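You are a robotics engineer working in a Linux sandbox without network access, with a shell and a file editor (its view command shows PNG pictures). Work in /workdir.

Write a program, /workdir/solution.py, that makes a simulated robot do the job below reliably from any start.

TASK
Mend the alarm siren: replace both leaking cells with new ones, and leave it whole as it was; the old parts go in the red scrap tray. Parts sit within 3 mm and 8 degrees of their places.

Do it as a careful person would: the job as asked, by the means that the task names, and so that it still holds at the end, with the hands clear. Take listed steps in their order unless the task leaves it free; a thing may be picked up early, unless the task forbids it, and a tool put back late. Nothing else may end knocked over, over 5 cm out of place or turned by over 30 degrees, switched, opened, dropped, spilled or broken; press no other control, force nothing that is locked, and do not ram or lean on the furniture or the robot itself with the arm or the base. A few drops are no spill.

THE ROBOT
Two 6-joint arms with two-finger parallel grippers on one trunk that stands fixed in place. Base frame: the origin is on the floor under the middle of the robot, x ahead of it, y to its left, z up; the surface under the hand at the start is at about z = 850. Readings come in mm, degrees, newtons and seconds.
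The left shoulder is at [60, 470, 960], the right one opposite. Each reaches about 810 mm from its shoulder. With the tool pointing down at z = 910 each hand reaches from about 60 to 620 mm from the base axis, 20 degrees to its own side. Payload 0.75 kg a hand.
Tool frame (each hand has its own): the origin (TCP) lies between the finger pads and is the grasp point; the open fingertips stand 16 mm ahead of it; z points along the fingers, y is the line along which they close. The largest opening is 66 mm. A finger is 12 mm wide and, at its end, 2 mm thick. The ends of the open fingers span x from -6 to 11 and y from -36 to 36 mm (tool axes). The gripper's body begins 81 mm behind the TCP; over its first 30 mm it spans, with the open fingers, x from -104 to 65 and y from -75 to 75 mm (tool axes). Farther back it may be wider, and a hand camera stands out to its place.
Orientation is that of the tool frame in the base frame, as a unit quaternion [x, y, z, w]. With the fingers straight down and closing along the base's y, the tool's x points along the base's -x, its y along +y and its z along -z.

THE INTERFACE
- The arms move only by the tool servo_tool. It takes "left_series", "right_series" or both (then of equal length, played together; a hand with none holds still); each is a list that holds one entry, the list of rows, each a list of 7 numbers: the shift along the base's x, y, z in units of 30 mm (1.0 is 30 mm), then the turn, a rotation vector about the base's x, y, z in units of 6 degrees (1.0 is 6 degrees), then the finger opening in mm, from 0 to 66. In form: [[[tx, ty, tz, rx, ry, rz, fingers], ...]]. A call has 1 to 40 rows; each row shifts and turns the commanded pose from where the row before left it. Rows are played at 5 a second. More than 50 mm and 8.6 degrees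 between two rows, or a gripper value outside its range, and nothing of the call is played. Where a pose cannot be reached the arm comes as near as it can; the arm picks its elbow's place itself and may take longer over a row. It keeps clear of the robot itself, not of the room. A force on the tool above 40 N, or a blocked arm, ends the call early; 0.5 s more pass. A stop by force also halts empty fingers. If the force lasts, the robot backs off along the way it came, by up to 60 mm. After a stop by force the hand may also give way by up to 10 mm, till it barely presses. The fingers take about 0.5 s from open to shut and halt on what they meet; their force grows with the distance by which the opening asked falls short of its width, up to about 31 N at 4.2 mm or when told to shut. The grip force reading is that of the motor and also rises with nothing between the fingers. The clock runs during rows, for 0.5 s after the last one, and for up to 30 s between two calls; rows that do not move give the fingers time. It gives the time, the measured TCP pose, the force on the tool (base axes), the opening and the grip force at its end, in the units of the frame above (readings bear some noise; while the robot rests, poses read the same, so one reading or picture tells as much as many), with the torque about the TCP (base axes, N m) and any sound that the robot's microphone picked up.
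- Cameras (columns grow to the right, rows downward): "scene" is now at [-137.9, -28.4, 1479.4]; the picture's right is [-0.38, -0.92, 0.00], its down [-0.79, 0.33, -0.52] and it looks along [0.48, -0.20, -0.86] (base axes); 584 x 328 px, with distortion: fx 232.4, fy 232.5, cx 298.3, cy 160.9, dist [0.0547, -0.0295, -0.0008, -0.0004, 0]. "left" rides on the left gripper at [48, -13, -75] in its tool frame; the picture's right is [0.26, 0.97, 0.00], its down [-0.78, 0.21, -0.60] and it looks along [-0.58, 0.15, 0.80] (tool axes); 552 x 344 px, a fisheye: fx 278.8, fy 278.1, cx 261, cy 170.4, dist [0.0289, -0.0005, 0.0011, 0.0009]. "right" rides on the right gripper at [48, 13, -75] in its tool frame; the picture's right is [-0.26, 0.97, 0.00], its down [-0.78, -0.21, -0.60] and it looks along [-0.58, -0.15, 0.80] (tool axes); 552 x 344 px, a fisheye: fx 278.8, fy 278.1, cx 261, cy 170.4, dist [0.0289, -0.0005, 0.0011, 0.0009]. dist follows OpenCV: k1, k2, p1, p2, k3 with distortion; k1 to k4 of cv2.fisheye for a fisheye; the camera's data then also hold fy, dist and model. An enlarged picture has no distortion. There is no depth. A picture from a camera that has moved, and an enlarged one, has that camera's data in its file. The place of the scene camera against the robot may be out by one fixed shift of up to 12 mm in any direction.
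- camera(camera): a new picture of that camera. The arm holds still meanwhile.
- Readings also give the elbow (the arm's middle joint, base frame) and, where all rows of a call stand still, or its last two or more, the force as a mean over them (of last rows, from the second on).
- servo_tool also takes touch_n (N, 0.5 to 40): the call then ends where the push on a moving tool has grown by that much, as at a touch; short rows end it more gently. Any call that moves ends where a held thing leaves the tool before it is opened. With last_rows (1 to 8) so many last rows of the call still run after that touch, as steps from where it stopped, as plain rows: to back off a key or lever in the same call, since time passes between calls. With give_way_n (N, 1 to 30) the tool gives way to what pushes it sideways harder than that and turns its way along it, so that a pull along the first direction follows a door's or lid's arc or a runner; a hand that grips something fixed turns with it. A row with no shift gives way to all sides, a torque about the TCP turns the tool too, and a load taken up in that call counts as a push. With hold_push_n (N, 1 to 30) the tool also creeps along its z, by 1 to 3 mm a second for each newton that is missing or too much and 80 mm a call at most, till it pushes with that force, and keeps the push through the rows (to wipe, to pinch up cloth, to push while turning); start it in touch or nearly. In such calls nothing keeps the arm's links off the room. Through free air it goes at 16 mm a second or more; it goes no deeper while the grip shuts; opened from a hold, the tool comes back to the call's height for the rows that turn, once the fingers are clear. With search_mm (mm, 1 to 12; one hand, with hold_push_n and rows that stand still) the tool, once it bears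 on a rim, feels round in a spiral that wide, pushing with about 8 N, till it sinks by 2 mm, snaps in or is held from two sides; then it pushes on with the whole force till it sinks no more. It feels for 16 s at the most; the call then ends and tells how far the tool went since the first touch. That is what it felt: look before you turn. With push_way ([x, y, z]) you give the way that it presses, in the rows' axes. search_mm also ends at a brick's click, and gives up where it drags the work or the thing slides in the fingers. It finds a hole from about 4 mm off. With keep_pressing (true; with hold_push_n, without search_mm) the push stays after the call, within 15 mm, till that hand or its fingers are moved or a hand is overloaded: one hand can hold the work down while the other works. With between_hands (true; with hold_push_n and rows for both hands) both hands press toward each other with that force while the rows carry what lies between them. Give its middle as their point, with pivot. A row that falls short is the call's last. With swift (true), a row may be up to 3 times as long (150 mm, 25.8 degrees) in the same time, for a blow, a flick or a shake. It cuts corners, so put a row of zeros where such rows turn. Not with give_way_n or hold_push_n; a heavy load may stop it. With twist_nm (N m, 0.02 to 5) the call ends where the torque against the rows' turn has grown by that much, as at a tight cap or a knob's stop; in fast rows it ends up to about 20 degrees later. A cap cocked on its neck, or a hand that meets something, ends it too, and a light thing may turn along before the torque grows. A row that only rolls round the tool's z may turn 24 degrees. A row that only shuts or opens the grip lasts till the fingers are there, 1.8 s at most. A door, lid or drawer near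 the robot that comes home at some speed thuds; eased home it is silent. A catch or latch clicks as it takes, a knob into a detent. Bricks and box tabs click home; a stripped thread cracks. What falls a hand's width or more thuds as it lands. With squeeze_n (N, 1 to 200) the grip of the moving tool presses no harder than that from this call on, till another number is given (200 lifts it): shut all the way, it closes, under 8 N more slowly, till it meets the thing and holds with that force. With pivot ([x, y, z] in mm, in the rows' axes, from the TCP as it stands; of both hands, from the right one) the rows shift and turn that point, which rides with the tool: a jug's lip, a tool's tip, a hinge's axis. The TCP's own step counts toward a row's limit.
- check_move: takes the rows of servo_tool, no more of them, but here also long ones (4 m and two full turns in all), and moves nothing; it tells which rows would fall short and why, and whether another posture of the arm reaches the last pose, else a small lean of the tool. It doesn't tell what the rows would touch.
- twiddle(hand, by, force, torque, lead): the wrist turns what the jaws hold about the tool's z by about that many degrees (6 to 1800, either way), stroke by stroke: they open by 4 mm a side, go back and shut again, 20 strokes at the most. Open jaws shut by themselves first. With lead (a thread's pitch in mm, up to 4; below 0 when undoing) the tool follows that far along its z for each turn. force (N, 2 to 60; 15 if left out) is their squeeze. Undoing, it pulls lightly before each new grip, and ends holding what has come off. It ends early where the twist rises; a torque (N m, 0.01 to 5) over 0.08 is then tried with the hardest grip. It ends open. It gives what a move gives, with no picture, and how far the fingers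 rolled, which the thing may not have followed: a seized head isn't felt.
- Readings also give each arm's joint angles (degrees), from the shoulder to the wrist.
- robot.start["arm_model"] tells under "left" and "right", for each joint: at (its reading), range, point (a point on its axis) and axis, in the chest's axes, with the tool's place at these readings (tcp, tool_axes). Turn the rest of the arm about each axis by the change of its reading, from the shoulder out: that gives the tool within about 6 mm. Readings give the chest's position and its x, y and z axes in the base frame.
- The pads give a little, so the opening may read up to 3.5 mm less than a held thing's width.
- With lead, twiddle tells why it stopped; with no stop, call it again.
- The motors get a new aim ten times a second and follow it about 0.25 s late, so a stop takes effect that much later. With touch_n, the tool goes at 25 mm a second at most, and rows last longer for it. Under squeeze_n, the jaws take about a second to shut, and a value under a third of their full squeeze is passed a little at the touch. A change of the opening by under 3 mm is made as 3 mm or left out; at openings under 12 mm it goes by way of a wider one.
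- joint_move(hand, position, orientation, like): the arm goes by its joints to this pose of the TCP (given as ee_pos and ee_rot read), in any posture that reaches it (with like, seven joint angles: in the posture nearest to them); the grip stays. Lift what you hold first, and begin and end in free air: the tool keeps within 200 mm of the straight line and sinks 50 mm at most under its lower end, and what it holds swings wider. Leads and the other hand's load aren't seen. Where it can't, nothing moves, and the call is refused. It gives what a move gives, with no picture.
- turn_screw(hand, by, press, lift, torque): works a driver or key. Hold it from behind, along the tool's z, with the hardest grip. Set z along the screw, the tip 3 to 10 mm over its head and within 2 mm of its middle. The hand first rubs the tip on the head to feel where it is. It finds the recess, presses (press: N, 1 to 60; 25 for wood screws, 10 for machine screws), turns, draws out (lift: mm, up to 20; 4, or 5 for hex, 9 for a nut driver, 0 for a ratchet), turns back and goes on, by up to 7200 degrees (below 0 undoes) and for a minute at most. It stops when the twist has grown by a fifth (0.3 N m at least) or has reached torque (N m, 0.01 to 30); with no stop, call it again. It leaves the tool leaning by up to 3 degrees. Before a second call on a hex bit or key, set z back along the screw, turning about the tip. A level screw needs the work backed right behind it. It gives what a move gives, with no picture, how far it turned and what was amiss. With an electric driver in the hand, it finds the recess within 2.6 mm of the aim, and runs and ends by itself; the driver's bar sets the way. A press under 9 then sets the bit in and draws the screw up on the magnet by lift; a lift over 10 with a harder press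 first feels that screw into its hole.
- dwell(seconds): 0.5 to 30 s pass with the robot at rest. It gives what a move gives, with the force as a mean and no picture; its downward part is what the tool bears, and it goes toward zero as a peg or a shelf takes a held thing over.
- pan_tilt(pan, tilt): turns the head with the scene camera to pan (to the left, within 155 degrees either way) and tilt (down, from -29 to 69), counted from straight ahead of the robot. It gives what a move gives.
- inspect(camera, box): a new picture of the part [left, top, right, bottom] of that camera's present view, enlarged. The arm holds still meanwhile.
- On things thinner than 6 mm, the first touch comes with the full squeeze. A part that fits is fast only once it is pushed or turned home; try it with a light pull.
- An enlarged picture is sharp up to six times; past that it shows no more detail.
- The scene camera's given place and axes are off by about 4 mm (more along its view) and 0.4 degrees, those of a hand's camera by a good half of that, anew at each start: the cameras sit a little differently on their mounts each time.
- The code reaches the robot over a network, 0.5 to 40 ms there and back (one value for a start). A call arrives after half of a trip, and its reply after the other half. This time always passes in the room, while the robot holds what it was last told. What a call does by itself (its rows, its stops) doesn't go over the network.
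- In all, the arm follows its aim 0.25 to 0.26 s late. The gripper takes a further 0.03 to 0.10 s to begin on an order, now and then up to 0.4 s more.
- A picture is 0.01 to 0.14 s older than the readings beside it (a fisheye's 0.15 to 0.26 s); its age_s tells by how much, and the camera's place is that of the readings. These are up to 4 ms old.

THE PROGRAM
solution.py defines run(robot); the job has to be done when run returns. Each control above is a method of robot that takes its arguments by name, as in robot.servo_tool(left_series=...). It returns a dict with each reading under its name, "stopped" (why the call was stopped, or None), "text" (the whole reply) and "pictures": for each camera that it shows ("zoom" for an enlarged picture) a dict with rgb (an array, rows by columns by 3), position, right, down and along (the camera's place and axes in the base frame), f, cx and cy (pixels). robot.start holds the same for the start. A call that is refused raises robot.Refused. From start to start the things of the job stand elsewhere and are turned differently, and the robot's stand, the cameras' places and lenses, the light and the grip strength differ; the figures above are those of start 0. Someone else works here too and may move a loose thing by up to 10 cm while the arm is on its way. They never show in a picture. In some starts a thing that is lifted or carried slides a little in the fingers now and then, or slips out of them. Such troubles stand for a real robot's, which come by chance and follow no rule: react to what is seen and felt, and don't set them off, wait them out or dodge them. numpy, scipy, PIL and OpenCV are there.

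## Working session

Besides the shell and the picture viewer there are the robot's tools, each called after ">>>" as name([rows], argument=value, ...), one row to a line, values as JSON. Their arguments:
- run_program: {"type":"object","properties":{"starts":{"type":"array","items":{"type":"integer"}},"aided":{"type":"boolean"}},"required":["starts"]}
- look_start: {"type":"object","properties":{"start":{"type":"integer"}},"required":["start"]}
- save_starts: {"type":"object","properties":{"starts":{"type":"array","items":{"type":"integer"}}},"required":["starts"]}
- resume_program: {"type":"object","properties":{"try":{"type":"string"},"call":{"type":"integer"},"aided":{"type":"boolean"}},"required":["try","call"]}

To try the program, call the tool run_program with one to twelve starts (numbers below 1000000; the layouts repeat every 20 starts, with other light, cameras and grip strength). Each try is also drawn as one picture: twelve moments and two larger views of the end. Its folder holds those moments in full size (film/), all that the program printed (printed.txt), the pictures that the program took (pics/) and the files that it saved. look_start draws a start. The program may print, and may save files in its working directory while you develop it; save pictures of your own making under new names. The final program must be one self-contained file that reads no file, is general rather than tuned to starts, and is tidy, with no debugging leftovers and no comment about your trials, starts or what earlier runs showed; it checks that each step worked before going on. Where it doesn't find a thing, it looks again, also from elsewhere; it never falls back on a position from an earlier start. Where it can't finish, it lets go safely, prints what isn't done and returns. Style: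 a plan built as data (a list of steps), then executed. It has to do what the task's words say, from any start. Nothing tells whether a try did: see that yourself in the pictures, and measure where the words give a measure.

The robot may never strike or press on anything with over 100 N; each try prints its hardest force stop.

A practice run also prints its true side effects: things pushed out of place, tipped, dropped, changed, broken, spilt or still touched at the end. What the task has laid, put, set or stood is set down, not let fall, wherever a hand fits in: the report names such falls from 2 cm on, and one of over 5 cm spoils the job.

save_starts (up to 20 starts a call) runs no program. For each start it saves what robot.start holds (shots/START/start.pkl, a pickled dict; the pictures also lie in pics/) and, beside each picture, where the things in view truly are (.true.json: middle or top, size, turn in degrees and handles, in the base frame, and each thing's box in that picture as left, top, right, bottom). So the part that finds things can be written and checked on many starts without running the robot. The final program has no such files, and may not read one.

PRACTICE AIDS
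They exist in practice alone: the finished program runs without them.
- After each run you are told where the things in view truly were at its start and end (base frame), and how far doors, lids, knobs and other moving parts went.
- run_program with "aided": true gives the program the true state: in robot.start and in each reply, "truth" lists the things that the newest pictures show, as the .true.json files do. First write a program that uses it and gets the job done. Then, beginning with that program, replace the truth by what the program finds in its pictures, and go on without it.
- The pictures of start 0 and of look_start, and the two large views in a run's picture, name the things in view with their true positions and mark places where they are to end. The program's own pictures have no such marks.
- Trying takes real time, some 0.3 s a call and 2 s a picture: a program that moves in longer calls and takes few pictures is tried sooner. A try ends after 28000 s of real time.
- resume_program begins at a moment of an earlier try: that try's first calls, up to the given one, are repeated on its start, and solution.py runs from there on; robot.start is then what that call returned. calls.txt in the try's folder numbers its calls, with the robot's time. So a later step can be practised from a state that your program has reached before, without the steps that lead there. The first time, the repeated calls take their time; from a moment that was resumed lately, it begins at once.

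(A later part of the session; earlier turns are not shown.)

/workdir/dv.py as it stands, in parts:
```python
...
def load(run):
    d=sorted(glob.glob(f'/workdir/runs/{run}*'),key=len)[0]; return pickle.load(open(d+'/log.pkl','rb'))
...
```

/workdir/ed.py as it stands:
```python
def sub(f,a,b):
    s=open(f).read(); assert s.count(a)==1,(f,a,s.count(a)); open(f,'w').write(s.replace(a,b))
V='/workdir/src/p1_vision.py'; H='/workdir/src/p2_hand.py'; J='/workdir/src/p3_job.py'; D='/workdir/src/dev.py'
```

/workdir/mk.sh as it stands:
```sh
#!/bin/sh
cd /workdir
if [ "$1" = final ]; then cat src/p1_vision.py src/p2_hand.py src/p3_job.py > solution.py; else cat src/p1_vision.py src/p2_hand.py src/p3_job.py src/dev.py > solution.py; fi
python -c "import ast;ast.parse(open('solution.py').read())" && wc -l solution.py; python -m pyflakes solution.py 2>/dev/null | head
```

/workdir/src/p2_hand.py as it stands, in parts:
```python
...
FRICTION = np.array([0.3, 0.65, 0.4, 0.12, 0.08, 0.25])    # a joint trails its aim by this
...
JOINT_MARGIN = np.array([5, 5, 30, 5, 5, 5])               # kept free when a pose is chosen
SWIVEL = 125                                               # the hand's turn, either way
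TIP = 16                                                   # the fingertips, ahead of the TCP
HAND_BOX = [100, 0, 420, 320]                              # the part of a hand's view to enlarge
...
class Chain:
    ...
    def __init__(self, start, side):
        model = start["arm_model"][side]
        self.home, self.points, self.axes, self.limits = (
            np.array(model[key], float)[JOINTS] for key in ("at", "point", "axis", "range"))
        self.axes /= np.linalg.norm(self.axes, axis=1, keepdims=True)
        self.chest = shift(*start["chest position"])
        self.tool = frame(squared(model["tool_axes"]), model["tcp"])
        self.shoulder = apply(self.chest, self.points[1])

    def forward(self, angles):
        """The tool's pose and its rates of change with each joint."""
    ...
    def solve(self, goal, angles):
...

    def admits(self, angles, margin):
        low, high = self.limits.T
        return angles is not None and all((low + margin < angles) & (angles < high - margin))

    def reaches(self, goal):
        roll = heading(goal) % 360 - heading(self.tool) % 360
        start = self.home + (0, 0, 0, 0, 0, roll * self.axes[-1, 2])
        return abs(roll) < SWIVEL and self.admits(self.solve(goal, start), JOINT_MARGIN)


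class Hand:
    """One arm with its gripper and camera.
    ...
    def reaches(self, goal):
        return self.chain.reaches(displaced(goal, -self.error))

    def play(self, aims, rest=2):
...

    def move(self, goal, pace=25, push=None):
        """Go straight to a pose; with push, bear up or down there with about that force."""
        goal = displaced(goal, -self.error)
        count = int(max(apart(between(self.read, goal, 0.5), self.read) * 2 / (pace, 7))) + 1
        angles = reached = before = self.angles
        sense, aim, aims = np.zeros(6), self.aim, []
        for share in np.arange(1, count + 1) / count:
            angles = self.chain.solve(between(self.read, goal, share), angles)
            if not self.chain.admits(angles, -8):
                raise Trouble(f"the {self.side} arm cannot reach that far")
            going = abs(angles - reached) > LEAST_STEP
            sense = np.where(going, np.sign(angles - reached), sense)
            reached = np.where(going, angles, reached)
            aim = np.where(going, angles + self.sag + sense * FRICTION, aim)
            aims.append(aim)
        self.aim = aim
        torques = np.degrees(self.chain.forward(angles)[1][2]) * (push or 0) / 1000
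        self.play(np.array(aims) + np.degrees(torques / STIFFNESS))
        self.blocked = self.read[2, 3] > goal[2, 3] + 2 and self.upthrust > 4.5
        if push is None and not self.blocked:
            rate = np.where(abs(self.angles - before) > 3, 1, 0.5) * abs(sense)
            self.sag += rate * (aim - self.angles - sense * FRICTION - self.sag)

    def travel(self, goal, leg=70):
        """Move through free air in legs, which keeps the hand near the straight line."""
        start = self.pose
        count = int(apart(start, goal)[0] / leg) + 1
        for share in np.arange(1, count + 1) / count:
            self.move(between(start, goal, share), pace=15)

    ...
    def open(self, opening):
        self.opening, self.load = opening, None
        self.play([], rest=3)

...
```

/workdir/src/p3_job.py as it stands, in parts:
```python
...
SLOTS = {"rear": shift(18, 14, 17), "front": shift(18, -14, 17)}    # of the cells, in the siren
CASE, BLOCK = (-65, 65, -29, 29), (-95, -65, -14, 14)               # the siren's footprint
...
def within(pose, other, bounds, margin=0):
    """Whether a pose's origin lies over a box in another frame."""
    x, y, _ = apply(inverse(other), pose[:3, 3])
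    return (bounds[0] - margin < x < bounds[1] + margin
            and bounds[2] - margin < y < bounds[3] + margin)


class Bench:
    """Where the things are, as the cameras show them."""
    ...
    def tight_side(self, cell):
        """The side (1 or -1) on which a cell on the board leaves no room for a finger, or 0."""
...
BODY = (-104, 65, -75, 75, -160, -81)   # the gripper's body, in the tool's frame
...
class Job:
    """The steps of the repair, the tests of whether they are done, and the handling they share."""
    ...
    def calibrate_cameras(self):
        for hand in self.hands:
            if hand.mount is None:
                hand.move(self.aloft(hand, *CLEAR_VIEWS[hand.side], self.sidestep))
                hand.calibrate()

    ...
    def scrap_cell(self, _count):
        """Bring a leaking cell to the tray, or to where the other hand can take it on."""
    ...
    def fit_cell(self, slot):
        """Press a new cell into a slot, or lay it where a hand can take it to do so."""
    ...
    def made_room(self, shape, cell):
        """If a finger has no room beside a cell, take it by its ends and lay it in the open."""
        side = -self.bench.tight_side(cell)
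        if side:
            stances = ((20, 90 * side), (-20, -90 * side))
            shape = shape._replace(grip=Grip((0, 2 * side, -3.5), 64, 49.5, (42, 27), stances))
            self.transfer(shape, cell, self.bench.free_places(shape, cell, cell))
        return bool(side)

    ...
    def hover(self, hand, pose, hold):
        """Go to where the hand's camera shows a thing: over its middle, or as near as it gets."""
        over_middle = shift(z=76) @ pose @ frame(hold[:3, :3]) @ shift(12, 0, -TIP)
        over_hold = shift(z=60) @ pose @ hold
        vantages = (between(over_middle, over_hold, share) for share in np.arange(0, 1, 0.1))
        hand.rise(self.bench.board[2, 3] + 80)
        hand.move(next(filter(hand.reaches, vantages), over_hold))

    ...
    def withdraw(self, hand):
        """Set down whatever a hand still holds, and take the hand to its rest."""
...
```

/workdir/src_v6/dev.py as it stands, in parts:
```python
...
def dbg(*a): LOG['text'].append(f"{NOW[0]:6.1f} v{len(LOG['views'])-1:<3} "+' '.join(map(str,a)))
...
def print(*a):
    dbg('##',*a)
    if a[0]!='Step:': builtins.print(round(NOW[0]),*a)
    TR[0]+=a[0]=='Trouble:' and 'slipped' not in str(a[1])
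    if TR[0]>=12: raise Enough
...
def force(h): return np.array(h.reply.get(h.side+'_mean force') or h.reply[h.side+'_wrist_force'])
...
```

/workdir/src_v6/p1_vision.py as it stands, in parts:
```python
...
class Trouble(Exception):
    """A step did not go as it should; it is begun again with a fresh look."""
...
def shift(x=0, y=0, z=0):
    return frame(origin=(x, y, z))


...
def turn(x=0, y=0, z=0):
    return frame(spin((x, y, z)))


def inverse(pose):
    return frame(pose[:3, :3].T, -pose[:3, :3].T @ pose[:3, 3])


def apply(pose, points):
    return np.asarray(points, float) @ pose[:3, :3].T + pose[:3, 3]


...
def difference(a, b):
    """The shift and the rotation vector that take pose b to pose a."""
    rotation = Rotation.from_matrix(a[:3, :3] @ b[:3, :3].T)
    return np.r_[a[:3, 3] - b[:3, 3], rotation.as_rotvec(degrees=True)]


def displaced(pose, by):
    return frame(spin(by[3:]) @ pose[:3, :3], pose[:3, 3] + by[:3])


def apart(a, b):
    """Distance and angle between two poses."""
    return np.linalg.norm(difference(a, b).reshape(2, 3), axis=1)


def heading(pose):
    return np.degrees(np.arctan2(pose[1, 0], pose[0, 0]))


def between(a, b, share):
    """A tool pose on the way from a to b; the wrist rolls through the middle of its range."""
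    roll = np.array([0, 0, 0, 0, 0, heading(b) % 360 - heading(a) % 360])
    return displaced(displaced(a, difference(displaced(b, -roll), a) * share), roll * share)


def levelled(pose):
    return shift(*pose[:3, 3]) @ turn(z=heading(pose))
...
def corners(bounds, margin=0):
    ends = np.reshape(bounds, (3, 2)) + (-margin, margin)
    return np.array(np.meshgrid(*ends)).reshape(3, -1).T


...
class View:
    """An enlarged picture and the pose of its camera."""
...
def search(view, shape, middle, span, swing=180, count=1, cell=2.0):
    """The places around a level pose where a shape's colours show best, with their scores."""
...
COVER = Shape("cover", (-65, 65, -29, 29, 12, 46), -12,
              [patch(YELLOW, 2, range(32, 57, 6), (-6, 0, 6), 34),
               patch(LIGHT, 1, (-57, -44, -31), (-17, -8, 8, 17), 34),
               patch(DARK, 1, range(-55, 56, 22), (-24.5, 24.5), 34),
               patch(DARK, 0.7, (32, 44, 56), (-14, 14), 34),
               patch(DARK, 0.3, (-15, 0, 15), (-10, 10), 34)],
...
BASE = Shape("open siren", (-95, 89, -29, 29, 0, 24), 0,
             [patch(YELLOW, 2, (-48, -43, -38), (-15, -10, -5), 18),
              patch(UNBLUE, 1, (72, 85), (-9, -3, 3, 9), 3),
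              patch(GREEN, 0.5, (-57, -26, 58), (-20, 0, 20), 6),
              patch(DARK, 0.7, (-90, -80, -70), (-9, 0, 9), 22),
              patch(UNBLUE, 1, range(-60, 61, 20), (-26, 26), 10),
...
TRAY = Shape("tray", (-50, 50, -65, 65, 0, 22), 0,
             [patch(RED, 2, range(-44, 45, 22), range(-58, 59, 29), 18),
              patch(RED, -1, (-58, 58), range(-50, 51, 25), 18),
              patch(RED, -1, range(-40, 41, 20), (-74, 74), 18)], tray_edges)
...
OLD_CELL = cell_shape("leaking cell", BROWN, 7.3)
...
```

```bash
cd /workdir && cat > w17.py <<'E'
# kinematic Monte Carlo: loose things anywhere, any heading
import pickle,glob,sys,time,collections
src=''.join(open(f'/workdir/src/{n}.py').read() for n in ('p1_vision','p2_hand','p3_job')); exec(src)
np.set_printoptions(precision=0,suppress=True,linewidth=200)
FRICTION[:]=0
L=pickle.load(open('runs/027_start6027/log.pkl','rb'))
VIEW=View(L['views'][1]['pic']); VIEW.clear[:]=0
class R: start=pickle.load(open(sorted(glob.glob('shots/*/start.pkl'))[0],'rb'))
STAT={}
def play(s,aims,rest=2):
    for a in aims:
        low,high=s.chain.limits.T
        STAT['m']=min(STAT['m'],np.minimum(a-low,high-a).min()); STAT['j']=max(STAT['j'],abs(a-s.angles).max())
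        s.angles=np.array(a); s.read=s.chain.forward(s.angles)[0]
    s.upthrust=0
Hand.play=play; Hand.look=lambda s:copy.deepcopy(VIEW); Bench.look=lambda s:copy.deepcopy(VIEW)
def shut(s,w,n): s.opening=0; s.gap=s.width=w
Hand.shut=shut
def sight(view,shape,expected,*a,**k): return expected
Job.gauge=lambda s,h:VIEW
Job.pull=lambda s,h,sh:None
def ph(s,h,g,f): h.load=None
Job.press_home=ph
def low(s,goals): s.move(list(goals)[1])
Hand.lower=low
rng=np.random.default_rng(int(sys.argv[1])); N=int(sys.argv[2]); C=collections.Counter()
LAY=[(317,-30),(317,-80),(367,20),(367,-80),(417,-130),(317,70)]
for n in range(N):
    j=Job(R()); b=j.bench; x0,y0=LAY[n%6]; b.board=shift(x0,y0,858)@turn(z=-90); b.view=VIEW
    B=b.board; b.siren=B@shift(-10,-8); b.tray=B@shift(-195,12); b.cover=B@shift(-10,70,-12); b.open=True; j.latched=False
    kind=rng.choice(['old','new','cover'],p=[.4,.4,.2]); STAT.update(m=99,j=0)
    b.old=[b.tray@shift(0,25,11),b.tray@shift(0,-25,11)]; b.new=[B@shift(126,25,7),B@shift(126,-32,7)]
    while 1:
        ang=rng.uniform(-180,180) if rng.random()<.5 else rng.normal(0,15)
        if kind=='old': p=B@shift(rng.uniform(-140,90),rng.uniform(-90,90),7)@turn(z=ang)
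        elif kind=='new': p=B@shift(rng.uniform(-60,220),rng.uniform(-90,90),7)@turn(z=ang)
        else: p=B@shift(rng.uniform(-110,120),rng.uniform(-90,130),-12)@turn(z=ang)
        pts=[p@shift(x,y) for x in np.linspace(*(COVER if kind=='cover' else OLD_CELL).bounds[:2],7) for y in (COVER if kind=='cover' else OLD_CELL).bounds[2:4]]
        obs=[(b.siren,BASE.bounds),(b.tray,TRAY.bounds)]+([] if kind=='cover' else [(b.cover,CASE)])
        if not any(within(q,*o) for q in pts for o in obs): break
    if kind=='old': b.old[1]=p; act=lambda:j.scrap_cell(2)
    elif kind=='new': b.new=[p,b.siren@SLOTS['rear']]; j.fitted={'rear'}; act=lambda:j.fit_cell('front')
    else: b.cover=p; b.new=[b.siren@s for s in SLOTS.values()]; j.fitted=set(SLOTS); act=j.put_cover_on
    tight=kind!='cover' and b.tight_side(p)
    try:
        for h in j.hands[::-1]: j.withdraw(h)
        act()
        for h in j.hands[::-1]: j.withdraw(h)
        res='ok'
    except Trouble as t:
        import traceback; res=str(t)+' @'+'/'.join(f.name for f in traceback.extract_tb(t.__traceback__)[1:])
    C[kind,res=='ok']+=1
    q=inverse(B)@p
    if res!='ok' or STAT['m']<0 or STAT['j']>25: print((x0,y0),kind,q[:2,3],round(heading(q)),'tight',tight,res,round(STAT['m']),round(STAT['j']),flush=True)
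print(C)
E
nproc; time (for s in 1 2 3 4; do OMP_NUM_THREADS=1 OPENBLAS_NUM_THREADS=1 timeout 550 python w17.py $s 90 > /tmp/mc$s.txt 2>&1 & done; wait); cat /tmp/mc[1-4].txt | cut -c1-220
```

```text
2
(317, 70) new [120.  63.] -158 tight 0 the right arm cannot reach that far @<lambda>/fit_cell/pick/approach_loose/hover/move 3 20
(367, 20) cover [56. 94.] 52 tight False no hand can bring the cover to its place @put_cover_on/choose 14 7
(417, -130) new [117. -22.] -142 tight 0 no hand can bring the new cell to its place @<lambda>/fit_cell/choose 21 5
(317, 70) cover [ 71. 111.] 111 tight False no hand can bring the cover to its place @put_cover_on/choose 3 20
(367, 20) cover [107. 123.] -62 tight False no hand can bring the cover to its place @put_cover_on/choose 14 7
(317, 70) cover [30. 94.] -77 tight False no hand can bring the cover to its place @put_cover_on/choose 3 20
(367, -80) new [208. -25.] -74 tight 0 no hand can bring the new cell to its place @<lambda>/fit_cell/choose 22 6
(317, 70) old [74. 52.] -62 tight 0 no hand can bring the leaking cell to its place @<lambda>/scrap_cell/transfer/choose 3 20
(417, -130) cover [-98.  95.] 27 tight False no hand can bring the cover to its place @put_cover_on/choose 21 5
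(317, -30) new [201.  21.] -103 tight 0 no hand can bring the new cell to its place @<lambda>/fit_cell/choose 22 5
Counter({(np.str_('old'), True): 35, (np.str_('new'), True): 33, (np.str_('cover'), True): 12, (np.str_('cover'), False): 5, (np.str_('new'), False): 4, (np.str_('old'), False): 1})
(367, -80) cover [  6. 116.] 43 tight False no hand can bring the cover to its place @put_cover_on/choose 22 6
(367, -80) cover [ 21. 121.] -39 tight False no hand can bring the cover to its place @put_cover_on/choose 22 6
(367, 20) new [145. -42.] 62 tight 0 no hand can bring the new cell to its place @<lambda>/fit_cell/choose 14 7
(417, -130) new [150. -52.] 72 tight 0 no hand can bring the new cell to its place @<lambda>/fit_cell/choose 21 5
(417, -130) new [199.  68.] -87 tight 0 no hand can bring the new cell to its place @<lambda>/fit_cell/choose 21 5
(317, 70) new [78. 68.] -89 tight 0 no hand can bring the new cell to its place @<lambda>/fit_cell/choose 3 20
(317, 70) new [75. 87.] 117 tight 0 no hand can bring the new cell to its place @<lambda>/fit_cell/choose 3 20
(367, -80) old [-129.   69.] -97 tight 0 no hand can bring the leaking cell to its place @<lambda>/scrap_cell/transfer/choose 22 6
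(317, 70) old [ 87. -36.] -106 tight 1 no hand can bring the leaking cell to its place @<lambda>/scrap_cell/made_room/transfer/choose 3 20
(367, -80) old [-129.   76.] 83 tight 0 no hand can bring the leaking cell to its place @<lambda>/scrap_cell/transfer/choose 22 6
(367, -80) new [152.  79.] -139 tight 0 no hand can bring the new cell to its place @<lambda>/fit_cell/choose 22 6
Counter({(np.str_('old'), True): 36, (np.str_('new'), True): 27, (np.str_('cover'), True): 16, (np.str_('new'), False): 6, (np.str_('old'), False): 3, (np.str_('cover'), False): 2})
(317, -80) new [146. -70.] -122 tight 0 no hand can bring the new cell to its place @<lambda>/fit_cell/choose 23 6
(367, -80) old [-91.  65.] -110 tight 0 no hand can bring the leaking cell to its place @<lambda>/scrap_cell/transfer/choose 22 6
(367, -80) new [203.   7.] 96 tight 0 no hand can bring the new cell to its place @<lambda>/fit_cell/choose 22 6
(317, -80) new [183.  -1.] -103 tight 0 no hand can bring the new cell to its place @<lambda>/fit_cell/choose 23 6
(417, -130) old [-37.  32.] 0 tight -1 no hand can bring the leaking cell to its place @<lambda>/scrap_cell/made_room/transfer/choose 21 5
(367, 20) new [151.  79.] 61 tight 0 no hand can bring the new cell to its place @<lambda>/fit_cell/choose 14 7
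(367, -80) new [161. -87.] 77 tight 0 no hand can bring the new cell to its place @<lambda>/fit_cell/choose 22 6
(417, -130) old [-113.   26.] 57 tight 0 no hand can bring the leaking cell to its place @<lambda>/scrap_cell/transfer/choose 21 5
(317, -80) new [211.  11.] 135 tight 0 no hand can bring the new cell to its place @<lambda>/fit_cell/choose 23 6
(367, -80) old [-90.  52.] 123 tight 0 no hand can bring the leaking cell to its place @<lambda>/scrap_cell/transfer/choose 22 6
Counter({(np.str_('old'), True): 38, (np.str_('new'), True): 28, (np.str_('cover'), True): 14, (np.str_('new'), False): 6, (np.str_('old'), False): 4})
(317, -30) cover [-70. 102.] 109 tight False no hand can bring the cover to its place @put_cover_on/choose 22 5
(317, -80) new [211.  77.] 34 tight 0 no hand can bring the new cell to its place @<lambda>/fit_cell/choose 23 6
(367, 20) new [160.  23.] 53 tight 0 no hand can bring the new cell to its place @<lambda>/fit_cell/choose 14 7
(417, -130) cover [ -2. 107.] 178 tight False the right arm cannot reach that far @put_cover_on/pick/approach_loose/hover/move 10 6
(367, 20) new [212. -49.] -63 tight 0 no hand can bring the new cell to its place @<lambda>/fit_cell/choose 14 7
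(317, -30) new [218. -62.] -31 tight 0 no hand can bring the new cell to its place @<lambda>/fit_cell/choose 22 5
(317, -30) new [212.  61.] -29 tight 0 no hand can bring the new cell to its place @<lambda>/fit_cell/choose 22 5
Counter({(np.str_('old'), True): 32, (np.str_('new'), True): 31, (np.str_('cover'), True): 20, (np.str_('new'), False): 5, (np.str_('cover'), False): 2})
real	0m46.919s
user	1m29.984s
sys	0m1.020s
```

```bash
cd /workdir && cat > w18.py <<'E'
import glob,re,ast
for f in sorted(glob.glob('runs/0*/dbg.txt')):
    seen=[]
    for l in open(f):
        m=re.search(r"bench .* open (\w+) siren (.*) cover (.*) tray (.*) old (.*) new (.*)",l)
        if not m: continue
        try: s,c,t,o,n=(ast.literal_eval(x) for x in m.groups()[1:])
        except Exception: continue
        if s is None or t is None: continue
        for k,things in (('cov',[c] if c else []),('old',o),('new',n)):
            for p in things:
                if k=='old' and abs(p[0]-t[0])<50: continue
                if k!='cov' and abs(p[0]-s[0]-18)<6 and abs(abs(p[1]-s[1])-14)<6: continue
                if k=='cov' and abs(p[0]+10)<12 and (abs(p[1]-70)<12 or abs(p[1]+8)<8) and abs(p[2])<9: continue
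                if k=='new' and abs(p[0]-126)<8 and min(abs(p[1]-25),abs(p[1]+32))<8 and abs(p[2])<10: continue
                if not any(k==kk and abs(p[0]-q[0])+abs(p[1]-q[1])<8 for kk,q in seen): seen.append((k,p))
    if seen: print(f[5:-8],seen)
E
python w18.py | cut -c1-260
```

```text
014_start0 [('cov', [-24, 64, 0]), ('old', [-36, -76, -2]), ('old', [-120, -68, -177]), ('old', [-64, -61, -179]), ('old', [-5, -60, -180]), ('old', [-110, -62, -176]), ('old', [-52, -59, -179]), ('old', [6, -61, -180])]
015_start1 [('cov', [193, -12, 90]), ('old', [11, -73, 0])]
015_start13 [('cov', [196, -11, 89]), ('old', [69, -73, -1]), ('new', [8, -58, 0]), ('new', [67, -58, 2]), ('cov', [-7, -72, -2])]
015_start3 [('old', [12, -63, 0]), ('cov', [199, 61, 90])]
016_start0 [('old', [-37, -73, -1])]
016_start17 [('cov', [33, 79, 0]), ('old', [49, -74, 0])]
016_start2 [('old', [-51, -71, -1])]
016_start4 [('old', [-84, -75, 0])]
016_start8 [('old', [-96, -73, -1])]
017_start21 [('old', [5, -71, -1])]
017_start25 [('old', [-74, -74, -1])]
017_start29 [('old', [7, -8, -2])]
017_start33 [('cov', [-25, -7, 0]), ('new', [112, 25, -2]), ('new', [112, -32, -2]), ('cov', [30, 73, 0]), ('old', [61, -73, 0])]
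017_start38 [('old', [-96, -70, -1])]
017_start46 [('old', [-41, -73, 0])]
017_start52 [('old', [-88, -75, -2])]
017_start67 [('old', [-45, -74, 0])]
017_start74 [('cov', [30, 77, 0]), ('old', [55, -70, 0]), ('cov', [-25, -6, 0])]
017_start9 [('old', [-108, -71, 0])]
018_start100 [('old', [-41, -73, -1]), ('new', [16, -60, -3]), ('cov', [-9, 0, -2])]
018_start101 [('cov', [30, 76, 0]), ('old', [19, -76, -3]), ('new', [51, 41, 0]), ('new', [49, 33, 5]), ('old', [51, 38, -13])]
018_start103 [('old', [-35, 6, -45]), ('old', [-89, -71, -1]), ('new', [80, 15, -15]), ('cov', [-11, 16, 0])]
018_start104 [('cov', [-12, 43, 0]), ('old', [-71, -68, 0]), ('old', [-87, -76, -1]), ('old', [-102, -53, -1]), ('new', [74, -15, -5])]
018_start109 [('cov', [-12, 48, 5]), ('old', [10, 13, 2]), ('old', [-104, -74, 0]), ('new', [114, 24, -2]), ('cov', [-6, 28, -5])]
018_start113 [('cov', [22, 65, 1]), ('old', [55, -72, 0]), ('old', [-16, -58, -3]), ('cov', [9, 66, 1]), ('new', [113, -31, -1]), ('new', [113, 25, -4]), ('old', [4, -20, -43]), ('new', [83, 13, -25]), ('new', [72, 15, -31]), ('cov', [-2, 25, -1]), ('cov', [-2
018_start29 [('old', [-107, -73, -1]), ('cov', [-10, 21, -2])]
019_start205 [('old', [-90, -71, -1])]
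019_start206 [('old', [-38, -72, -2]), ('old', [-106, -54, -2]), ('new', [6, -61, -2]), ('new', [4, -54, -10])]
019_start207 [('old', [-34, -76, 1]), ('new', [35, -67, -2])]
019_start210 [('old', [-42, -73, -3])]
019_start211 [('old', [-29, -72, -3])]
019_start212 [('old', [-86, -75, -1])]
019_start214 [('cov', [187, 74, 150]), ('old', [63, -73, 0])]
019_start215 [('old', [-37, -73, 0]), ('cov', [193, -70, -149])]
019_start216 [('old', [-42, -73, 0])]
019_start218 [('old', [-80, -73, 0])]
019_start219 [('old', [-38, -72, -2])]
019_start229 [('old', [-110, -71, -2]), ('old', [-81, -77, -3])]
020_start206 [('old', [-41, -71, -1])]
020_start207 [('old', [-34, -74, 0]), ('old', [50, -76, 0])]
020_start215 [('old', [-38, -74, -3])]
020_start219 [('old', [-40, -72, 0]), ('old', [-98, -45, -7])]
020_start221 [('cov', [20, 72, 0]), ('old', [9, -71, -1])]
020_start224 [('old', [-97, -73, 0])]
020_start29 [('old', [-110, -73, -3])]
021_start221 [('old', [10, -72, -3])]
021_start233 [('old', [54, -70, -2])]
021_start234 [('old', [56, -72, 0]), ('cov', [-27, 72, 0])]
021_start237 [('old', [51, -73, 0]), ('cov', [-7, 29, 3]), ('cov', [11, 68, -1])]
021_start241 [('old', [15, -71, -1])]
021_start261 [('old', [7, -71, -1])]
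022_start206 [('new', [3, -53, -10]), ('new', [3, -69, -12]), ('cov', [-4, -11, -10])]
023_start243 [('new', [215, -40, -2])]
023_start244 [('old', [-86, -73, 0])]
023_start249 [('old', [-110, -71, 0])]
023_start250 [('old', [-35, -73, 0])]
023_start253 [('cov', [-30, 70, 0]), ('old', [59, -74, -1]), ('cov', [-24, -5, 0])]
023_start254 [('old', [57, -71, 0])]
023_start257 [('old', [59, -74, 0]), ('cov', [-57, 70, 0]), ('new', [77, -32, -1]), ('cov', [-25, -6, 0])]
023_start258 [('old', [-93, -72, 0])]
023_start281 [('old', [-7, -73, -1])]
024_start233 [('old', [56, -70, -2])]
024_start244 [('old', [-85, -74, 0])]
024_start256 [('old', [-37, -75, 1])]
024_start269 [('old', [-111, -74, -1])]
024_start301 [('old', [12, -72, -3])]
026_start6027 [('old', [-25, -74, 0])]
027_start6027 [('old', [-63, -47, 0])]
```

```bash
cd /workdir && python - <<'E'
s=open('w17.py').read()
a=s.index("        ang=rng.uniform"); b=s.index("        pts=[")
s=s[:a]+'''        ang=rng.normal(0,8) if rng.random()<.7 else rng.normal(0,25)
        r,t=rng.uniform(0,100),rng.uniform(0,7); d=np.array([r*np.cos(t),r*np.sin(t)])
        if kind=='old': p=B@shift(*(d+(y0-25 if 0 else (-(0-y0)*1.0-10),-73)))@turn(z=ang)
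        elif kind=='new': p=B@shift(*(d+(126,rng.choice([25,-32]))))@turn(z=ang)
        else: p=B@shift(*(d+(-10,70)),-12)@turn(z=ang)
        if kind!='cover': p=p@shift(z=7)
        if abs((inverse(B)@p)[1,3])>(130 if kind=='cover' else 95): continue
'''+s[b:]
open('w19.py','w').write(s)
E
time (for s in 1 2; do OMP_NUM_THREADS=1 OPENBLAS_NUM_THREADS=1 timeout 550 python w19.py $s 360 > /tmp/mc$s.txt 2>&1 & done; wait); cat /tmp/mc[1-2].txt | cut -c1-170 | sort
```

```text
(317, -30) new [209.  23.] -45 tight 0 no hand can bring the new cell to its place @<lambda>/fit_cell/choose 22 5
(317, -80) cover [-95. 111.] 36 tight False no hand can bring the cover to its place @put_cover_on/choose 23 6
(317, 70) cover [ 83. 102.] 18 tight False the right arm cannot reach that far @put_cover_on/approach_known/hover/move 3 20
(317, 70) new [170.  66.] 40 tight 0 no hand can bring the new cell to its place @<lambda>/fit_cell/choose 3 20
(317, 70) old [150. -53.] 3 tight 1 ok 3 25
(367, -80) cover [-55.  95.] -54 tight False no hand can bring the cover to its place @put_cover_on/choose 22 6
(367, -80) new [142.  11.] 51 tight 0 no hand can bring the new cell to its place @<lambda>/fit_cell/choose 22 6
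(367, 20) cover [-47. 130.] 59 tight False no hand can bring the cover to its place @put_cover_on/choose 14 7
(367, 20) new [170.  23.] 42 tight 0 no hand can bring the new cell to its place @<lambda>/fit_cell/choose 14 7
(367, 20) new [223.  46.] 26 tight 0 no hand can bring the new cell to its place @<lambda>/fit_cell/choose 14 7
(367, 20) new [67. 95.] -45 tight 0 no hand can bring the new cell to its place @<lambda>/fit_cell/choose 14 7
(417, -130) cover [-51. 105.] -45 tight False no hand can bring the cover to its place @put_cover_on/choose 21 5
(417, -130) new [162. -35.] 40 tight 0 no hand can bring the new cell to its place @<lambda>/fit_cell/choose 21 5
(417, -130) new [171.  51.] 53 tight 0 no hand can bring the new cell to its place @<lambda>/fit_cell/choose 21 5
(417, -130) new [200.  -3.] -49 tight 0 no hand can bring the new cell to its place @<lambda>/fit_cell/choose 21 5
Counter({(np.str_('old'), True): 142, (np.str_('new'), True): 136, (np.str_('cover'), True): 75, (np.str_('new'), False): 4, (np.str_('cover'), False): 3})
Counter({(np.str_('old'), True): 152, (np.str_('new'), True): 135, (np.str_('cover'), True): 66, (np.str_('new'), False): 5, (np.str_('cover'), False): 2})
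real	1m17.244s
user	2m32.506s
sys	0m0.604s
```

```bash
cd /workdir && python - <<'E'
from ed import *
sub(V,'''def between(a, b, share):
    """A tool pose on the way from a to b; the wrist rolls through the middle of its range."""
    roll = np.array([0, 0, 0, 0, 0, heading(b) % 360 - heading(a) % 360])
    return displaced(displaced(a, difference(displaced(b, -roll), a) * share), roll * share)


''','')
sub(H,'''SWIVEL = 125                                               # the hand's turn, either way
''','''NEUTRAL = {"left": 135, "right": 225}                      # tool heading in mid wrist range
SWIVEL = 160                                               # from there, either way
''')
sub(H,'''        self.shoulder = apply(self.chest, self.points[1])
''','''        self.shoulder, self.neutral = apply(self.chest, self.points[1]), NEUTRAL[side]
''')
sub(H,'''    def reaches(self, goal):
        roll = heading(goal) % 360 - heading(self.tool) % 360
        start = self.home + (0, 0, 0, 0, 0, roll * self.axes[-1, 2])
        return abs(roll) < SWIVEL and self.admits(self.solve(goal, start), JOINT_MARGIN)
''','''    def swivel(self, pose):
        return (heading(pose) - self.neutral + 180) % 360 - 180

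    def posture(self, goal):
        """Joint angles for a pose that keep clear of the joints' limits, or None."""
        roll = (self.swivel(goal) - self.swivel(self.tool)) * self.axes[-1, 2]
        angles = self.solve(goal, self.home + (0, 0, 0, 0, 0, roll))
        easy = abs(self.swivel(goal)) < SWIVEL and self.admits(angles, JOINT_MARGIN)
        return angles if easy else None

    def between(self, a, b, share):
        """A pose on the way from a to b; the wrist rolls through the middle of its range."""
        roll = np.array([0, 0, 0, 0, 0, self.swivel(b) - self.swivel(a)])
        return displaced(displaced(a, difference(displaced(b, -roll), a) * share), roll * share)
''')
sub(H,'''        return self.chain.reaches(displaced(goal, -self.error))
''','''        return self.chain.posture(displaced(goal, -self.error)) is not None
''')
sub(H,'''    def move(self, goal, pace=25, push=None):
        """Go straight to a pose; with push, bear up or down there with about that force."""
        goal = displaced(goal, -self.error)
        count = int(max(apart(between(self.read, goal, 0.5), self.read) * 2 / (pace, 7))) + 1
        angles = reached = before = self.angles
        sense, aim, aims = np.zeros(6), self.aim, []
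        for share in np.arange(1, count + 1) / count:
            angles = self.chain.solve(between(self.read, goal, share), angles)
            if not self.chain.admits(angles, -8):
                raise Trouble(f"the {self.side} arm cannot reach that far")
            going''','''    def route(self, goal, pace):
        """Joint angles along the straight way to a pose, or for an empty hand along a bent one."""
        chain, route = self.chain, [self.angles]
        count = int(max(apart(chain.between(self.read, goal, 0.5), self.read) * 2 / (pace, 7))) + 1
        for share in np.arange(1, count + 1) / count:
            route.append(chain.solve(chain.between(self.read, goal, share), route[-1]))
            if not chain.admits(route[-1], -8):
                end = chain.posture(goal)
                if self.load or end is None:
                    raise Trouble(f"the {self.side} arm cannot reach that far")
                return np.linspace(self.angles, end, count + 1)[1:]
        return route[1:]

    def move(self, goal, pace=25, push=None):
        """Go to a pose; with push, bear up or down there with about that force."""
        goal = displaced(goal, -self.error)
        reached = before = self.angles
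        sense, aim, aims = np.zeros(6), self.aim, []
        for angles in self.route(goal, pace):
            going''')
sub(H,'self.move(between(start, goal, share), pace=15)','self.move(self.chain.between(start, goal, share), pace=15)')
sub(J,'''        vantages = (between(over_middle, over_hold, share) for share in np.arange(0, 1, 0.1))
''','''        vantages = (hand.chain.between(over_middle, over_hold, k / 10) for k in range(10))
''')
sub(J,'''            stances = ((20, 90 * side), (-20, -90 * side))
''','''            stances = ((20, 90 * side), (12, 90 * side))
''')
E
grep -n "between\|reaches" src/*.py | grep -v "reaches)" | head -30
python - <<'E'
for f in ('w17.py','w19.py'):
    s=open('/workdir/'+f).read()
    s=s.replace("rng=np.random","""_r=Hand.route
def route(s,goal,pace):
    r=_r(s,goal,pace)
    if isinstance(r,np.ndarray):
        P=np.array([s.chain.forward(a)[0] for a in [s.angles,*r]]); T=P[:,:3,3]+16*P[:,:3,2]; lin=np.linspace(T[0],T[-1],len(T))
        body=min(apply(p,corners(BODY))[:,2].min() for p in P)
        print('   bent',s.side,T[0],T[-1],'dev',(T-lin).min(0),(T-lin).max(0),'low tips',round(T[:,2].min()-858),'body',round(body-858),round(heading(P[0])%360),round(heading(P[-1])%360))
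    return r
Hand.route=route
rng=np.random""",1)
    open('/workdir/'+f,'w').write(s)
E
(OMP_NUM_THREADS=1 OPENBLAS_NUM_THREADS=1 timeout 550 python w19.py 1 600 > /tmp/mc1.txt 2>&1 & OMP_NUM_THREADS=1 OPENBLAS_NUM_THREADS=1 timeout 550 python w17.py 1 360 > /tmp/mc2.txt 2>&1 & wait); cut -c1-170 /tmp/mc1.txt | sort; echo;  cut -c1-170 /tmp/mc2.txt | sort
```

```text
src/p1_vision.py:66:    """Distance and angle between two poses."""
src/p1_vision.py:247:    for reach in reaches:
src/p2_hand.py:88:    def between(self, a, b, share):
src/p2_hand.py:127:    def reaches(self, goal):
src/p2_hand.py:153:        count = int(max(apart(chain.between(self.read, goal, 0.5), self.read) * 2 / (pace, 7))) + 1
src/p2_hand.py:155:            route.append(chain.solve(chain.between(self.read, goal, share), route[-1]))
src/p2_hand.py:187:            self.move(self.chain.between(start, goal, share), pace=15)
src/p3_job.py:308:                and hand.reaches(tool) and hand.reaches(shift(z=70) @ tool))
src/p3_job.py:314:            if hand.reaches(pose):
src/p3_job.py:382:        vantages = (hand.chain.between(over_middle, over_hold, k / 10) for k in range(10))
src/p3_job.py:384:        hand.move(next(filter(hand.reaches, vantages), over_hold))
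   bent left [ 417.  190. 1058.] [360.  29. 945.] dev [ 0.  0. -6.] [12.  5.  0.] low tips 87 body 143 270 13
   bent left [347. -23. 923.] [ 417.  190. 1058.] dev [ 0.  0. -3.] [22.  5.  0.] low tips 65 body 121 343 270
   bent right [ 338.  -66. 1092.] [309.  91. 938.] dev [ 0.  0. -1.] [10. 10.  0.] low tips 80 body 136 180 90
   bent right [ 367. -110. 1098.] [328.  74. 943.] dev [ 0. -0.  0.] [21.  3.  4.] low tips 85 body 140 90 10
   bent right [ 367. -110. 1098.] [329. -25. 945.] dev [ 0. -0. -7.] [7. 0. 0.] low tips 87 body 143 90 354
   bent right [ 367. -110. 1098.] [331.  -3. 945.] dev [ 0. -1. -6.] [10.  0.  0.] low tips 87 body 143 90 6
   bent right [247.  14. 923.] [ 317.  -60. 1098.] dev [ 0.  0. -6.] [9. 4. 0.] low tips 65 body 121 9 90
   bent right [297.  -4. 923.] [ 367. -110. 1098.] dev [ 0.  0. -7.] [11.  2.  0.] low tips 65 body 121 6 90
(317, -30) new [209.  23.] -45 tight 0 no hand can bring the new cell to its place @<lambda>/fit_cell/choose 22 5
(367, -80) cover [16. 82.] -30 tight False no hand can bring the cover to its place @put_cover_on/choose 22 6
(367, 20) cover [-47. 130.] 59 tight False no hand can bring the cover to its place @put_cover_on/choose 14 7
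(367, 20) new [223.  46.] 26 tight 0 no hand can bring the new cell to its place @<lambda>/fit_cell/choose 14 7
(367, 20) old [ 43. -49.] -6 tight 1 ok -5 7
(367, 20) old [-53. -49.] 10 tight 1 ok -6 7
Counter({(np.str_('old'), True): 249, (np.str_('new'), True): 225, (np.str_('cover'), True): 122, (np.str_('new'), False): 2, (np.str_('cover'), False): 2})

   bent left [ 367.  240. 1058.] [461.  24. 945.] dev [0. 0. 0.] [27. 11. 13.] low tips 87 body 143 270 3
   bent left [ 417.  190. 1058.] [354.   1. 945.] dev [ 0. -0. -2.] [20.  2.  0.] low tips 87 body 143 270 27
   bent left [309. -15. 923.] [419.  74. 926.] dev [-2. -3. -9.] [0. 0. 0.] low tips 57 body 117 270 30
   bent left [309. -15. 923.] [423.  20. 926.] dev [-0. -2. -3.] [0. 0. 0.] low tips 63 body 114 270 336
   bent left [404.  65. 923.] [ 417.  190. 1058.] dev [ 0. -0. -1.] [13.  1.  0.] low tips 65 body 120 60 270
   bent right [ 338.  -66. 1092.] [309.  91. 938.] dev [ 0.  0. -1.] [10. 10.  0.] low tips 80 body 136 180 90
   bent right [ 338.  -66. 1092.] [309.  91. 938.] dev [ 0.  0. -1.] [10. 10.  0.] low tips 80 body 136 180 90
   bent right [ 338.  -66. 1092.] [309.  91. 939.] dev [ 0.  0. -2.] [10. 15.  0.] low tips 81 body 123 180 90
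   bent right [ 338.  -66. 1092.] [309.  91. 939.] dev [ 0.  0. -2.] [10. 15.  0.] low tips 81 body 123 180 90
   bent right [ 338.  -66. 1092.] [365.  13. 945.] dev [ 0.  0. -0.] [11. 10.  1.] low tips 87 body 143 180 17
   bent right [ 338.  -66. 1092.] [385. -60. 945.] dev [ 0.  0. -1.] [3. 6. 0.] low tips 87 body 143 180 292
   bent right [ 338.  -66. 1092.] [439.   3. 926.] dev [ 0.  0. -1.] [ 8. 10.  0.] low tips 68 body 124 180 21
   bent right [ 367. -110. 1098.] [ 456. -141.  945.] dev [ 0.  0. -5.] [8. 3. 0.] low tips 87 body 143 90 8
   bent right [ 367. -110. 1098.] [303.  17. 945.] dev [ 0.  0. -1.] [15.  5.  0.] low tips 87 body 143 90 322
   bent right [ 409. -115.  923.] [478. -76. 926.] dev [ -6.  -0. -12.] [0. 2. 0.] low tips 54 body 120 270 96
   bent right [309.  85. 924.] [422.  42. 927.] dev [-2.  0. -8.] [0. 3. 0.] low tips 59 body 99 90 13
   bent right [309.  85. 924.] [449.   7. 927.] dev [ -1.   0. -11.] [1. 8. 0.] low tips 57 body 101 90 353
   bent right [385. -33. 923.] [ 317.  -60. 1098.] dev [ 0.  0. -3.] [8. 3. 0.] low tips 65 body 121 17 90
(317, -30) cover [ 30. 126.] 135 tight False no hand can bring the cover to its place @put_cover_on/choose 22 5
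(317, -30) cover [-55.  95.] 66 tight False the left arm cannot reach that far @put_cover_on/insert/aim_cover/carry/travel/move/route/route 22 7
(317, -30) cover [-98.  92.] 120 tight False the left arm cannot reach that far @put_cover_on/insert/aim_cover/carry/travel/move/route/route 22 7
(317, -30) new [201.  21.] -103 tight 0 no hand can bring the new cell to its place @<lambda>/fit_cell/choose 22 5
(317, -30) new [203.  48.] 95 tight 0 no hand can bring the new cell to its place @<lambda>/fit_cell/choose 22 5
(317, -30) new [212.  56.] -148 tight 0 no hand can bring the new cell to its place @<lambda>/fit_cell/choose 22 5
(317, -30) new [213. -32.] -95 tight 0 no hand can bring the new cell to its place @<lambda>/fit_cell/choose 22 5
(317, -30) new [217.  55.] -25 tight 0 no hand can bring the new cell to its place @<lambda>/fit_cell/choose 22 5
(317, 70) cover [ 62. 121.] -97 tight False the right arm cannot reach that far @put_cover_on/insert/aim_cover/carry/travel/move/route/route 3 20
(317, 70) cover [30. 94.] -77 tight False the right arm cannot reach that far @put_cover_on/insert/aim_cover/carry/travel/move/route/route 3 20
(317, 70) new [120.  63.] -158 tight 0 the right arm cannot reach that far @<lambda>/fit_cell/carry/travel/move/route/route 3 20
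(317, 70) new [204. -47.] 38 tight 0 no hand can bring the new cell to its place @<lambda>/fit_cell/choose 3 20
(317, 70) new [217.  45.] 150 tight 0 no hand can bring the new cell to its place @<lambda>/fit_cell/choose 3 20
(317, 70) new [44. 31.] 5 tight -1 no hand can bring the new cell to its place @<lambda>/fit_cell/made_room/transfer/choose 3 20
(317, 70) old [74. 52.] -62 tight 0 no hand can bring the leaking cell to its place @<lambda>/scrap_cell/transfer/choose 3 20
(367, -80) cover [-24. 108.] 38 tight False no hand can bring the cover to its place @put_cover_on/choose 22 6
(367, -80) new [208. -25.] -74 tight 0 no hand can bring the new cell to its place @<lambda>/fit_cell/choose 22 6
(367, 20) cover [-54. 108.] -51 tight False the left arm cannot reach that far @put_cover_on/lay/carry/travel/move/route/route 10 7
(367, 20) cover [107. 123.] -62 tight False no hand can bring the cover to its place @put_cover_on/choose 14 7
(367, 20) cover [47. 94.] -34 tight False no hand can bring the cover to its place @put_cover_on/choose 14 7
(367, 20) cover [56. 94.] 52 tight False no hand can bring the cover to its place @put_cover_on/choose 14 7
(367, 20) new [ 97. -51.] -65 tight 0 the right arm cannot reach that far @<lambda>/fit_cell/carry/travel/move/route/route -5 8
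(367, 20) new [162.  78.] -82 tight 0 the right arm cannot reach that far @<lambda>/fit_cell/carry/travel/move/route/route 14 8
(367, 20) old [ -4. -72.] -128 tight 0 the right arm cannot reach that far @<lambda>/scrap_cell/transfer/lay/carry/travel/move/route/route 14 7
(417, -130) cover [-43.  62.] -174 tight False the right arm cannot reach that far @put_cover_on/insert/aim_cover/carry/travel/move/route/route 10 7
(417, -130) cover [-98.  95.] 27 tight False no hand can bring the cover to its place @put_cover_on/choose 21 5
(417, -130) new [210. -46.] 102 tight 0 no hand can bring the new cell to its place @<lambda>/fit_cell/choose 21 5
(417, -130) old [-102.   48.] -37 tight 0 no hand can bring the leaking cell to its place @<lambda>/scrap_cell/transfer/choose 21 5
(417, -130) old [-113.  -47.] -55 tight 0 no hand can bring the leaking cell to its place @<lambda>/scrap_cell/transfer/choose 21 5
(417, -130) old [-120.   32.] 37 tight 0 no hand can bring the leaking cell to its place @<lambda>/scrap_cell/transfer/choose 21 5
(417, -130) old [-94.  80.] -107 tight 0 no hand can bring the leaking cell to its place @<lambda>/scrap_cell/transfer/choose 21 5
Counter({(np.str_('new'), True): 132, (np.str_('old'), True): 131, (np.str_('cover'), True): 66, (np.str_('new'), False): 13, (np.str_('cover'), False): 12, (np.str_('old
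```

```bash
cd /workdir && cat > w20.py <<'E'
import pickle,glob,sys
src=''.join(open(f'/workdir/src/{n}.py').read() for n in ('p1_vision','p2_hand','p3_job')); exec(src)
np.set_printoptions(precision=0,suppress=True,linewidth=200)
FRICTION[:]=0
LAY={**dict.fromkeys((0,2,6,7,10,11,15,16,19),(317,-30)),**dict.fromkeys((3,5,8,12),(317,-80)),1:(367,20),4:(367,-80),18:(367,-80),9:(417,-130),**dict.fromkeys((13,14,17),(317,70))}
STAT={}
def play(s,aims,rest=2):
    for a in aims:
        low,high=s.chain.limits.T
        STAT['m']=np.minimum(STAT['m'],np.minimum(a-low,high-a))
        s.angles=np.array(a); s.read=s.chain.forward(s.angles)[0]
    s.upthrust=0
Hand.play=play; Hand.calibrate=lambda s:None
for n in range(20):
    class R: start=pickle.load(open(f'shots/{n}/start.pkl','rb'))
    STAT['m']=np.full(6,999.); bad=[]
    for ex,ey in ((0,0),(15,15),(15,-15),(-15,15),(-15,-15)):
        j=Job(R()); x0,y0=LAY[n]; j.bench.board=shift(x0+ex,y0+ey,863)@turn(z=-90)
        try:
            for h in j.hands[::-1]: j.withdraw(h)
            j.calibrate_cameras()
            for h in j.hands[::-1]: j.withdraw(h)
        except Trouble as t: bad.append((ex,ey,str(t)))
    print(n,LAY[n],R.start['left_ee_pos'],R.start['right_ee_pos'],STAT['m'],bad)
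E
python w20.py
```

```text
0 (317, -30) [274.1, 94.5, 1067.0] [337.8, -247.4, 1108.2] [117.  53.  58. 156.  19.  38.] []
1 (367, 20) [272.7, 95.9, 1066.8] [276.4, -84.1, 1066.1] [116.  47.  50. 155.  22.  37.] []
2 (317, -30) [284.1, 57.7, 1066.1] [305.6, -179.0, 1121.5] [115.  48.  56. 156.  19.  38.] []
3 (317, -80) [288.0, 20.8, 1065.4] [379.7, -299.7, 1068.2] [113.  38.  39. 157.  18.  32.] []
4 (367, -80) [288.0, 26.1, 1066.0] [275.3, -223.3, 1156.2] [114.  39.  41. 157.  16.  37.] []
5 (317, -80) [283.9, 54.3, 1065.8] [281.6, -215.7, 1152.0] [115.  46.  54. 157.  17.  32.] []
6 (317, -30) [271.6, 101.1, 1066.9] [352.5, -224.8, 1068.0] [117.  53.  62. 156.  24.  38.] []
7 (317, -30) [279.3, 75.0, 1066.8] [292.7, -199.4, 1105.8] [116.  52.  62. 156.  23.  38.] []
8 (317, -80) [283.1, 57.8, 1066.5] [421.3, -405.5, 1068.2] [115.  47.  55. 157.  23.  32.] []
9 (417, -130) [289.1, 12.7, 1065.0] [341.0, -306.3, 1068.7] [114.  27.  30. 156.  14.  35.] []
10 (317, -30) [280.9, 70.6, 1086.6] [317.0, -156.0, 1067.2] [116.  50.  56. 156.  22.  38.] []
11 (317, -30) [274.4, 92.0, 1066.7] [302.8, -182.5, 1068.3] [116.  54.  67. 156.  27.  38.] []
12 (317, -80) [285.6, 48.0, 1088.5] [344.4, -236.8, 1067.5] [115.  44.  45. 157.  18.  32.] []
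13 (317, 70) [303.1, 182.8, 1067.5] [277.8, -79.6, 1066.8] [115.  45.  47. 155.  21.  28.] []
14 (317, 70) [307.5, 175.5, 1067.2] [285.8, -38.1, 1065.9] [113.  37.  36. 155.  15.  28.] []
15 (317, -30) [274.9, 91.9, 1066.7] [310.3, -170.0, 1067.4] [116.  54.  67. 156.  27.  38.] []
16 (317, -30) [272.6, 98.4, 1066.6] [312.9, -165.3, 1066.8] [117.  54.  68. 156.  26.  38.] []
17 (317, 70) [313.2, 165.6, 1067.8] [281.0, -64.0, 1066.5] [114.  43.  44. 155.  19.  28.] []
18 (367, -80) [288.5, 16.0, 1065.3] [346.7, -233.8, 1068.3] [114.  36.  36. 157.  17.  37.] []
19 (317, -30) [279.0, 78.1, 1107.5] [304.3, -180.7, 1068.0] [116.  51.  53. 156.  18.  38.] []
```

```bash
cd /workdir && python - <<'E'
from ed import *
sub(H,'def admits(self, angles, margin):','def admits(self, angles, margin=0):')
sub(H,'chain.admits(route[-1], -8)','chain.admits(route[-1])')
E
./mk.sh; head -3 runs/022_start206/dbg.txt; head -3 runs/022_start206/calls.txt; ls runs/022_start206
```

```text
1408 solution.py
 430.9 v1    bench [336.6, -40.9, 863.1] open True siren [-3, -12, -10] cover [-7, 71, -1] tray [-195, 11, -180] old [[-194, 40, 5], [-196, -12, 5]] new [[17, -1, -10], [3, -53, -10]]
 430.9 v1   ## Step: calibrate the hand cameras
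 435.4 v1       mv l tips [-112.   -0.   80.] miss [-3.3 -1.2 -6.8 -0.1  0.8 -0.1] push None F [-2.8  3.5 -0.7] gap 65.3
1 1.2 s pan_tilt
2 1.2 s camera
3 5.0 s servo_tool
calls.txt
dbg.txt
film
film.png
log.pkl
pics
printed.txt
solution.py
```

>>> resume_program(try="025_start6027", call=113)

```text
start 6027: the program ran to its end; ended at 474 s after 254 calls; force stops 0; side effects: none; picture: runs/028_start6027/film.png
truly, at the start (base frame, mm): new green cell middle [292.0, -165.0, 870.0], turned -90.0 degrees; new green cell middle [348.0, -165.0, 870.0], turned -90.0 degrees; siren cover middle [317.0, -30.0, 887.0], turned -90.0 degrees; red scrap tray top [337.0, 155.0, 862.0], turned -90.0 degrees; alarm siren base middle [317.0, -27.0, 870.0], turned -90.0 degrees; red scrap tray middle [337.0, 155.0, 869.0], turned -90.0 degrees; narrow blue kit board middle [325.0, -40.0, 858.0], turned -90.0 degrees; pliers middle [513.0, -109.0, 858.0], turned -70.0 degrees; preheater dial middle [511.0, 44.0, 874.0], turned to 0.0 degrees (shut 0.0, open 240.0); preheater power key middle [520.0, 0.0, 876.0], slid to -0.0 (shut 0.0, open 2.0); iron cord middle [576.0, -304.0, 856.0]; board preheater middle [600.0, 90.0, 875.0], turned -90.0 degrees; soldering iron middle [701.0, -215.0, 891.0], turned -90.0 degrees; siren leaflet middle [339.0, -554.0, 983.0], turned -92.0 degrees; glass dish middle [670.0, -105.0, 857.0], turned -90.0 degrees; flux brush middle [598.0, -402.0, 854.0], turned 2.0 degrees
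truly, at the end (base frame, mm): siren cover middle [318.0, -31.0, 887.0], turned -90.0 degrees; leaking cell middle [362.0, 154.0, 869.0], turned -90.0 degrees; leaking cell middle [311.0, 152.0, 869.0], turned -90.0 degrees; red scrap tray top [337.0, 155.0, 862.0], turned -90.0 degrees; red scrap tray middle [337.0, 155.0, 869.0], turned -90.0 degrees; narrow blue kit board middle [325.0, -40.0, 858.0], turned -90.0 degrees; alarm siren base middle [318.0, -28.0, 870.0], turned -90.0 degrees; pliers middle [513.0, -109.0, 858.0], turned -70.0 degrees; preheater power key middle [520.0, 0.0, 876.0], slid to -0.0 (shut 0.0, open 2.0); preheater dial middle [511.0, 44.0, 874.0], turned to 0.0 degrees (shut 0.0, open 240.0); iron cord middle [576.0, -304.0, 856.0]; board preheater middle [600.0, 90.0, 875.0], turned -90.0 degrees; preheater plug middle [690.0, 297.0, 901.0], turned -90.0 degrees; preheater cord middle [667.0, 231.0, 872.0]; siren leaflet middle [339.0, -554.0, 983.0], turned -92.0 degrees; soldering iron middle [701.0, -215.0, 891.0], turned -90.0 degrees
truly, parts that move: preheater dial turns from 0 (shut) to 240 (open) degrees: 0 at the start, 0 to 0 on the way, 0 at the end; preheater power key slides from 0 (shut) to 2 (open) mm: -0 at the start, -0 to -0 on the way, -0 at the end
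474 The siren is mended and the leaking cells are in the tray.
```

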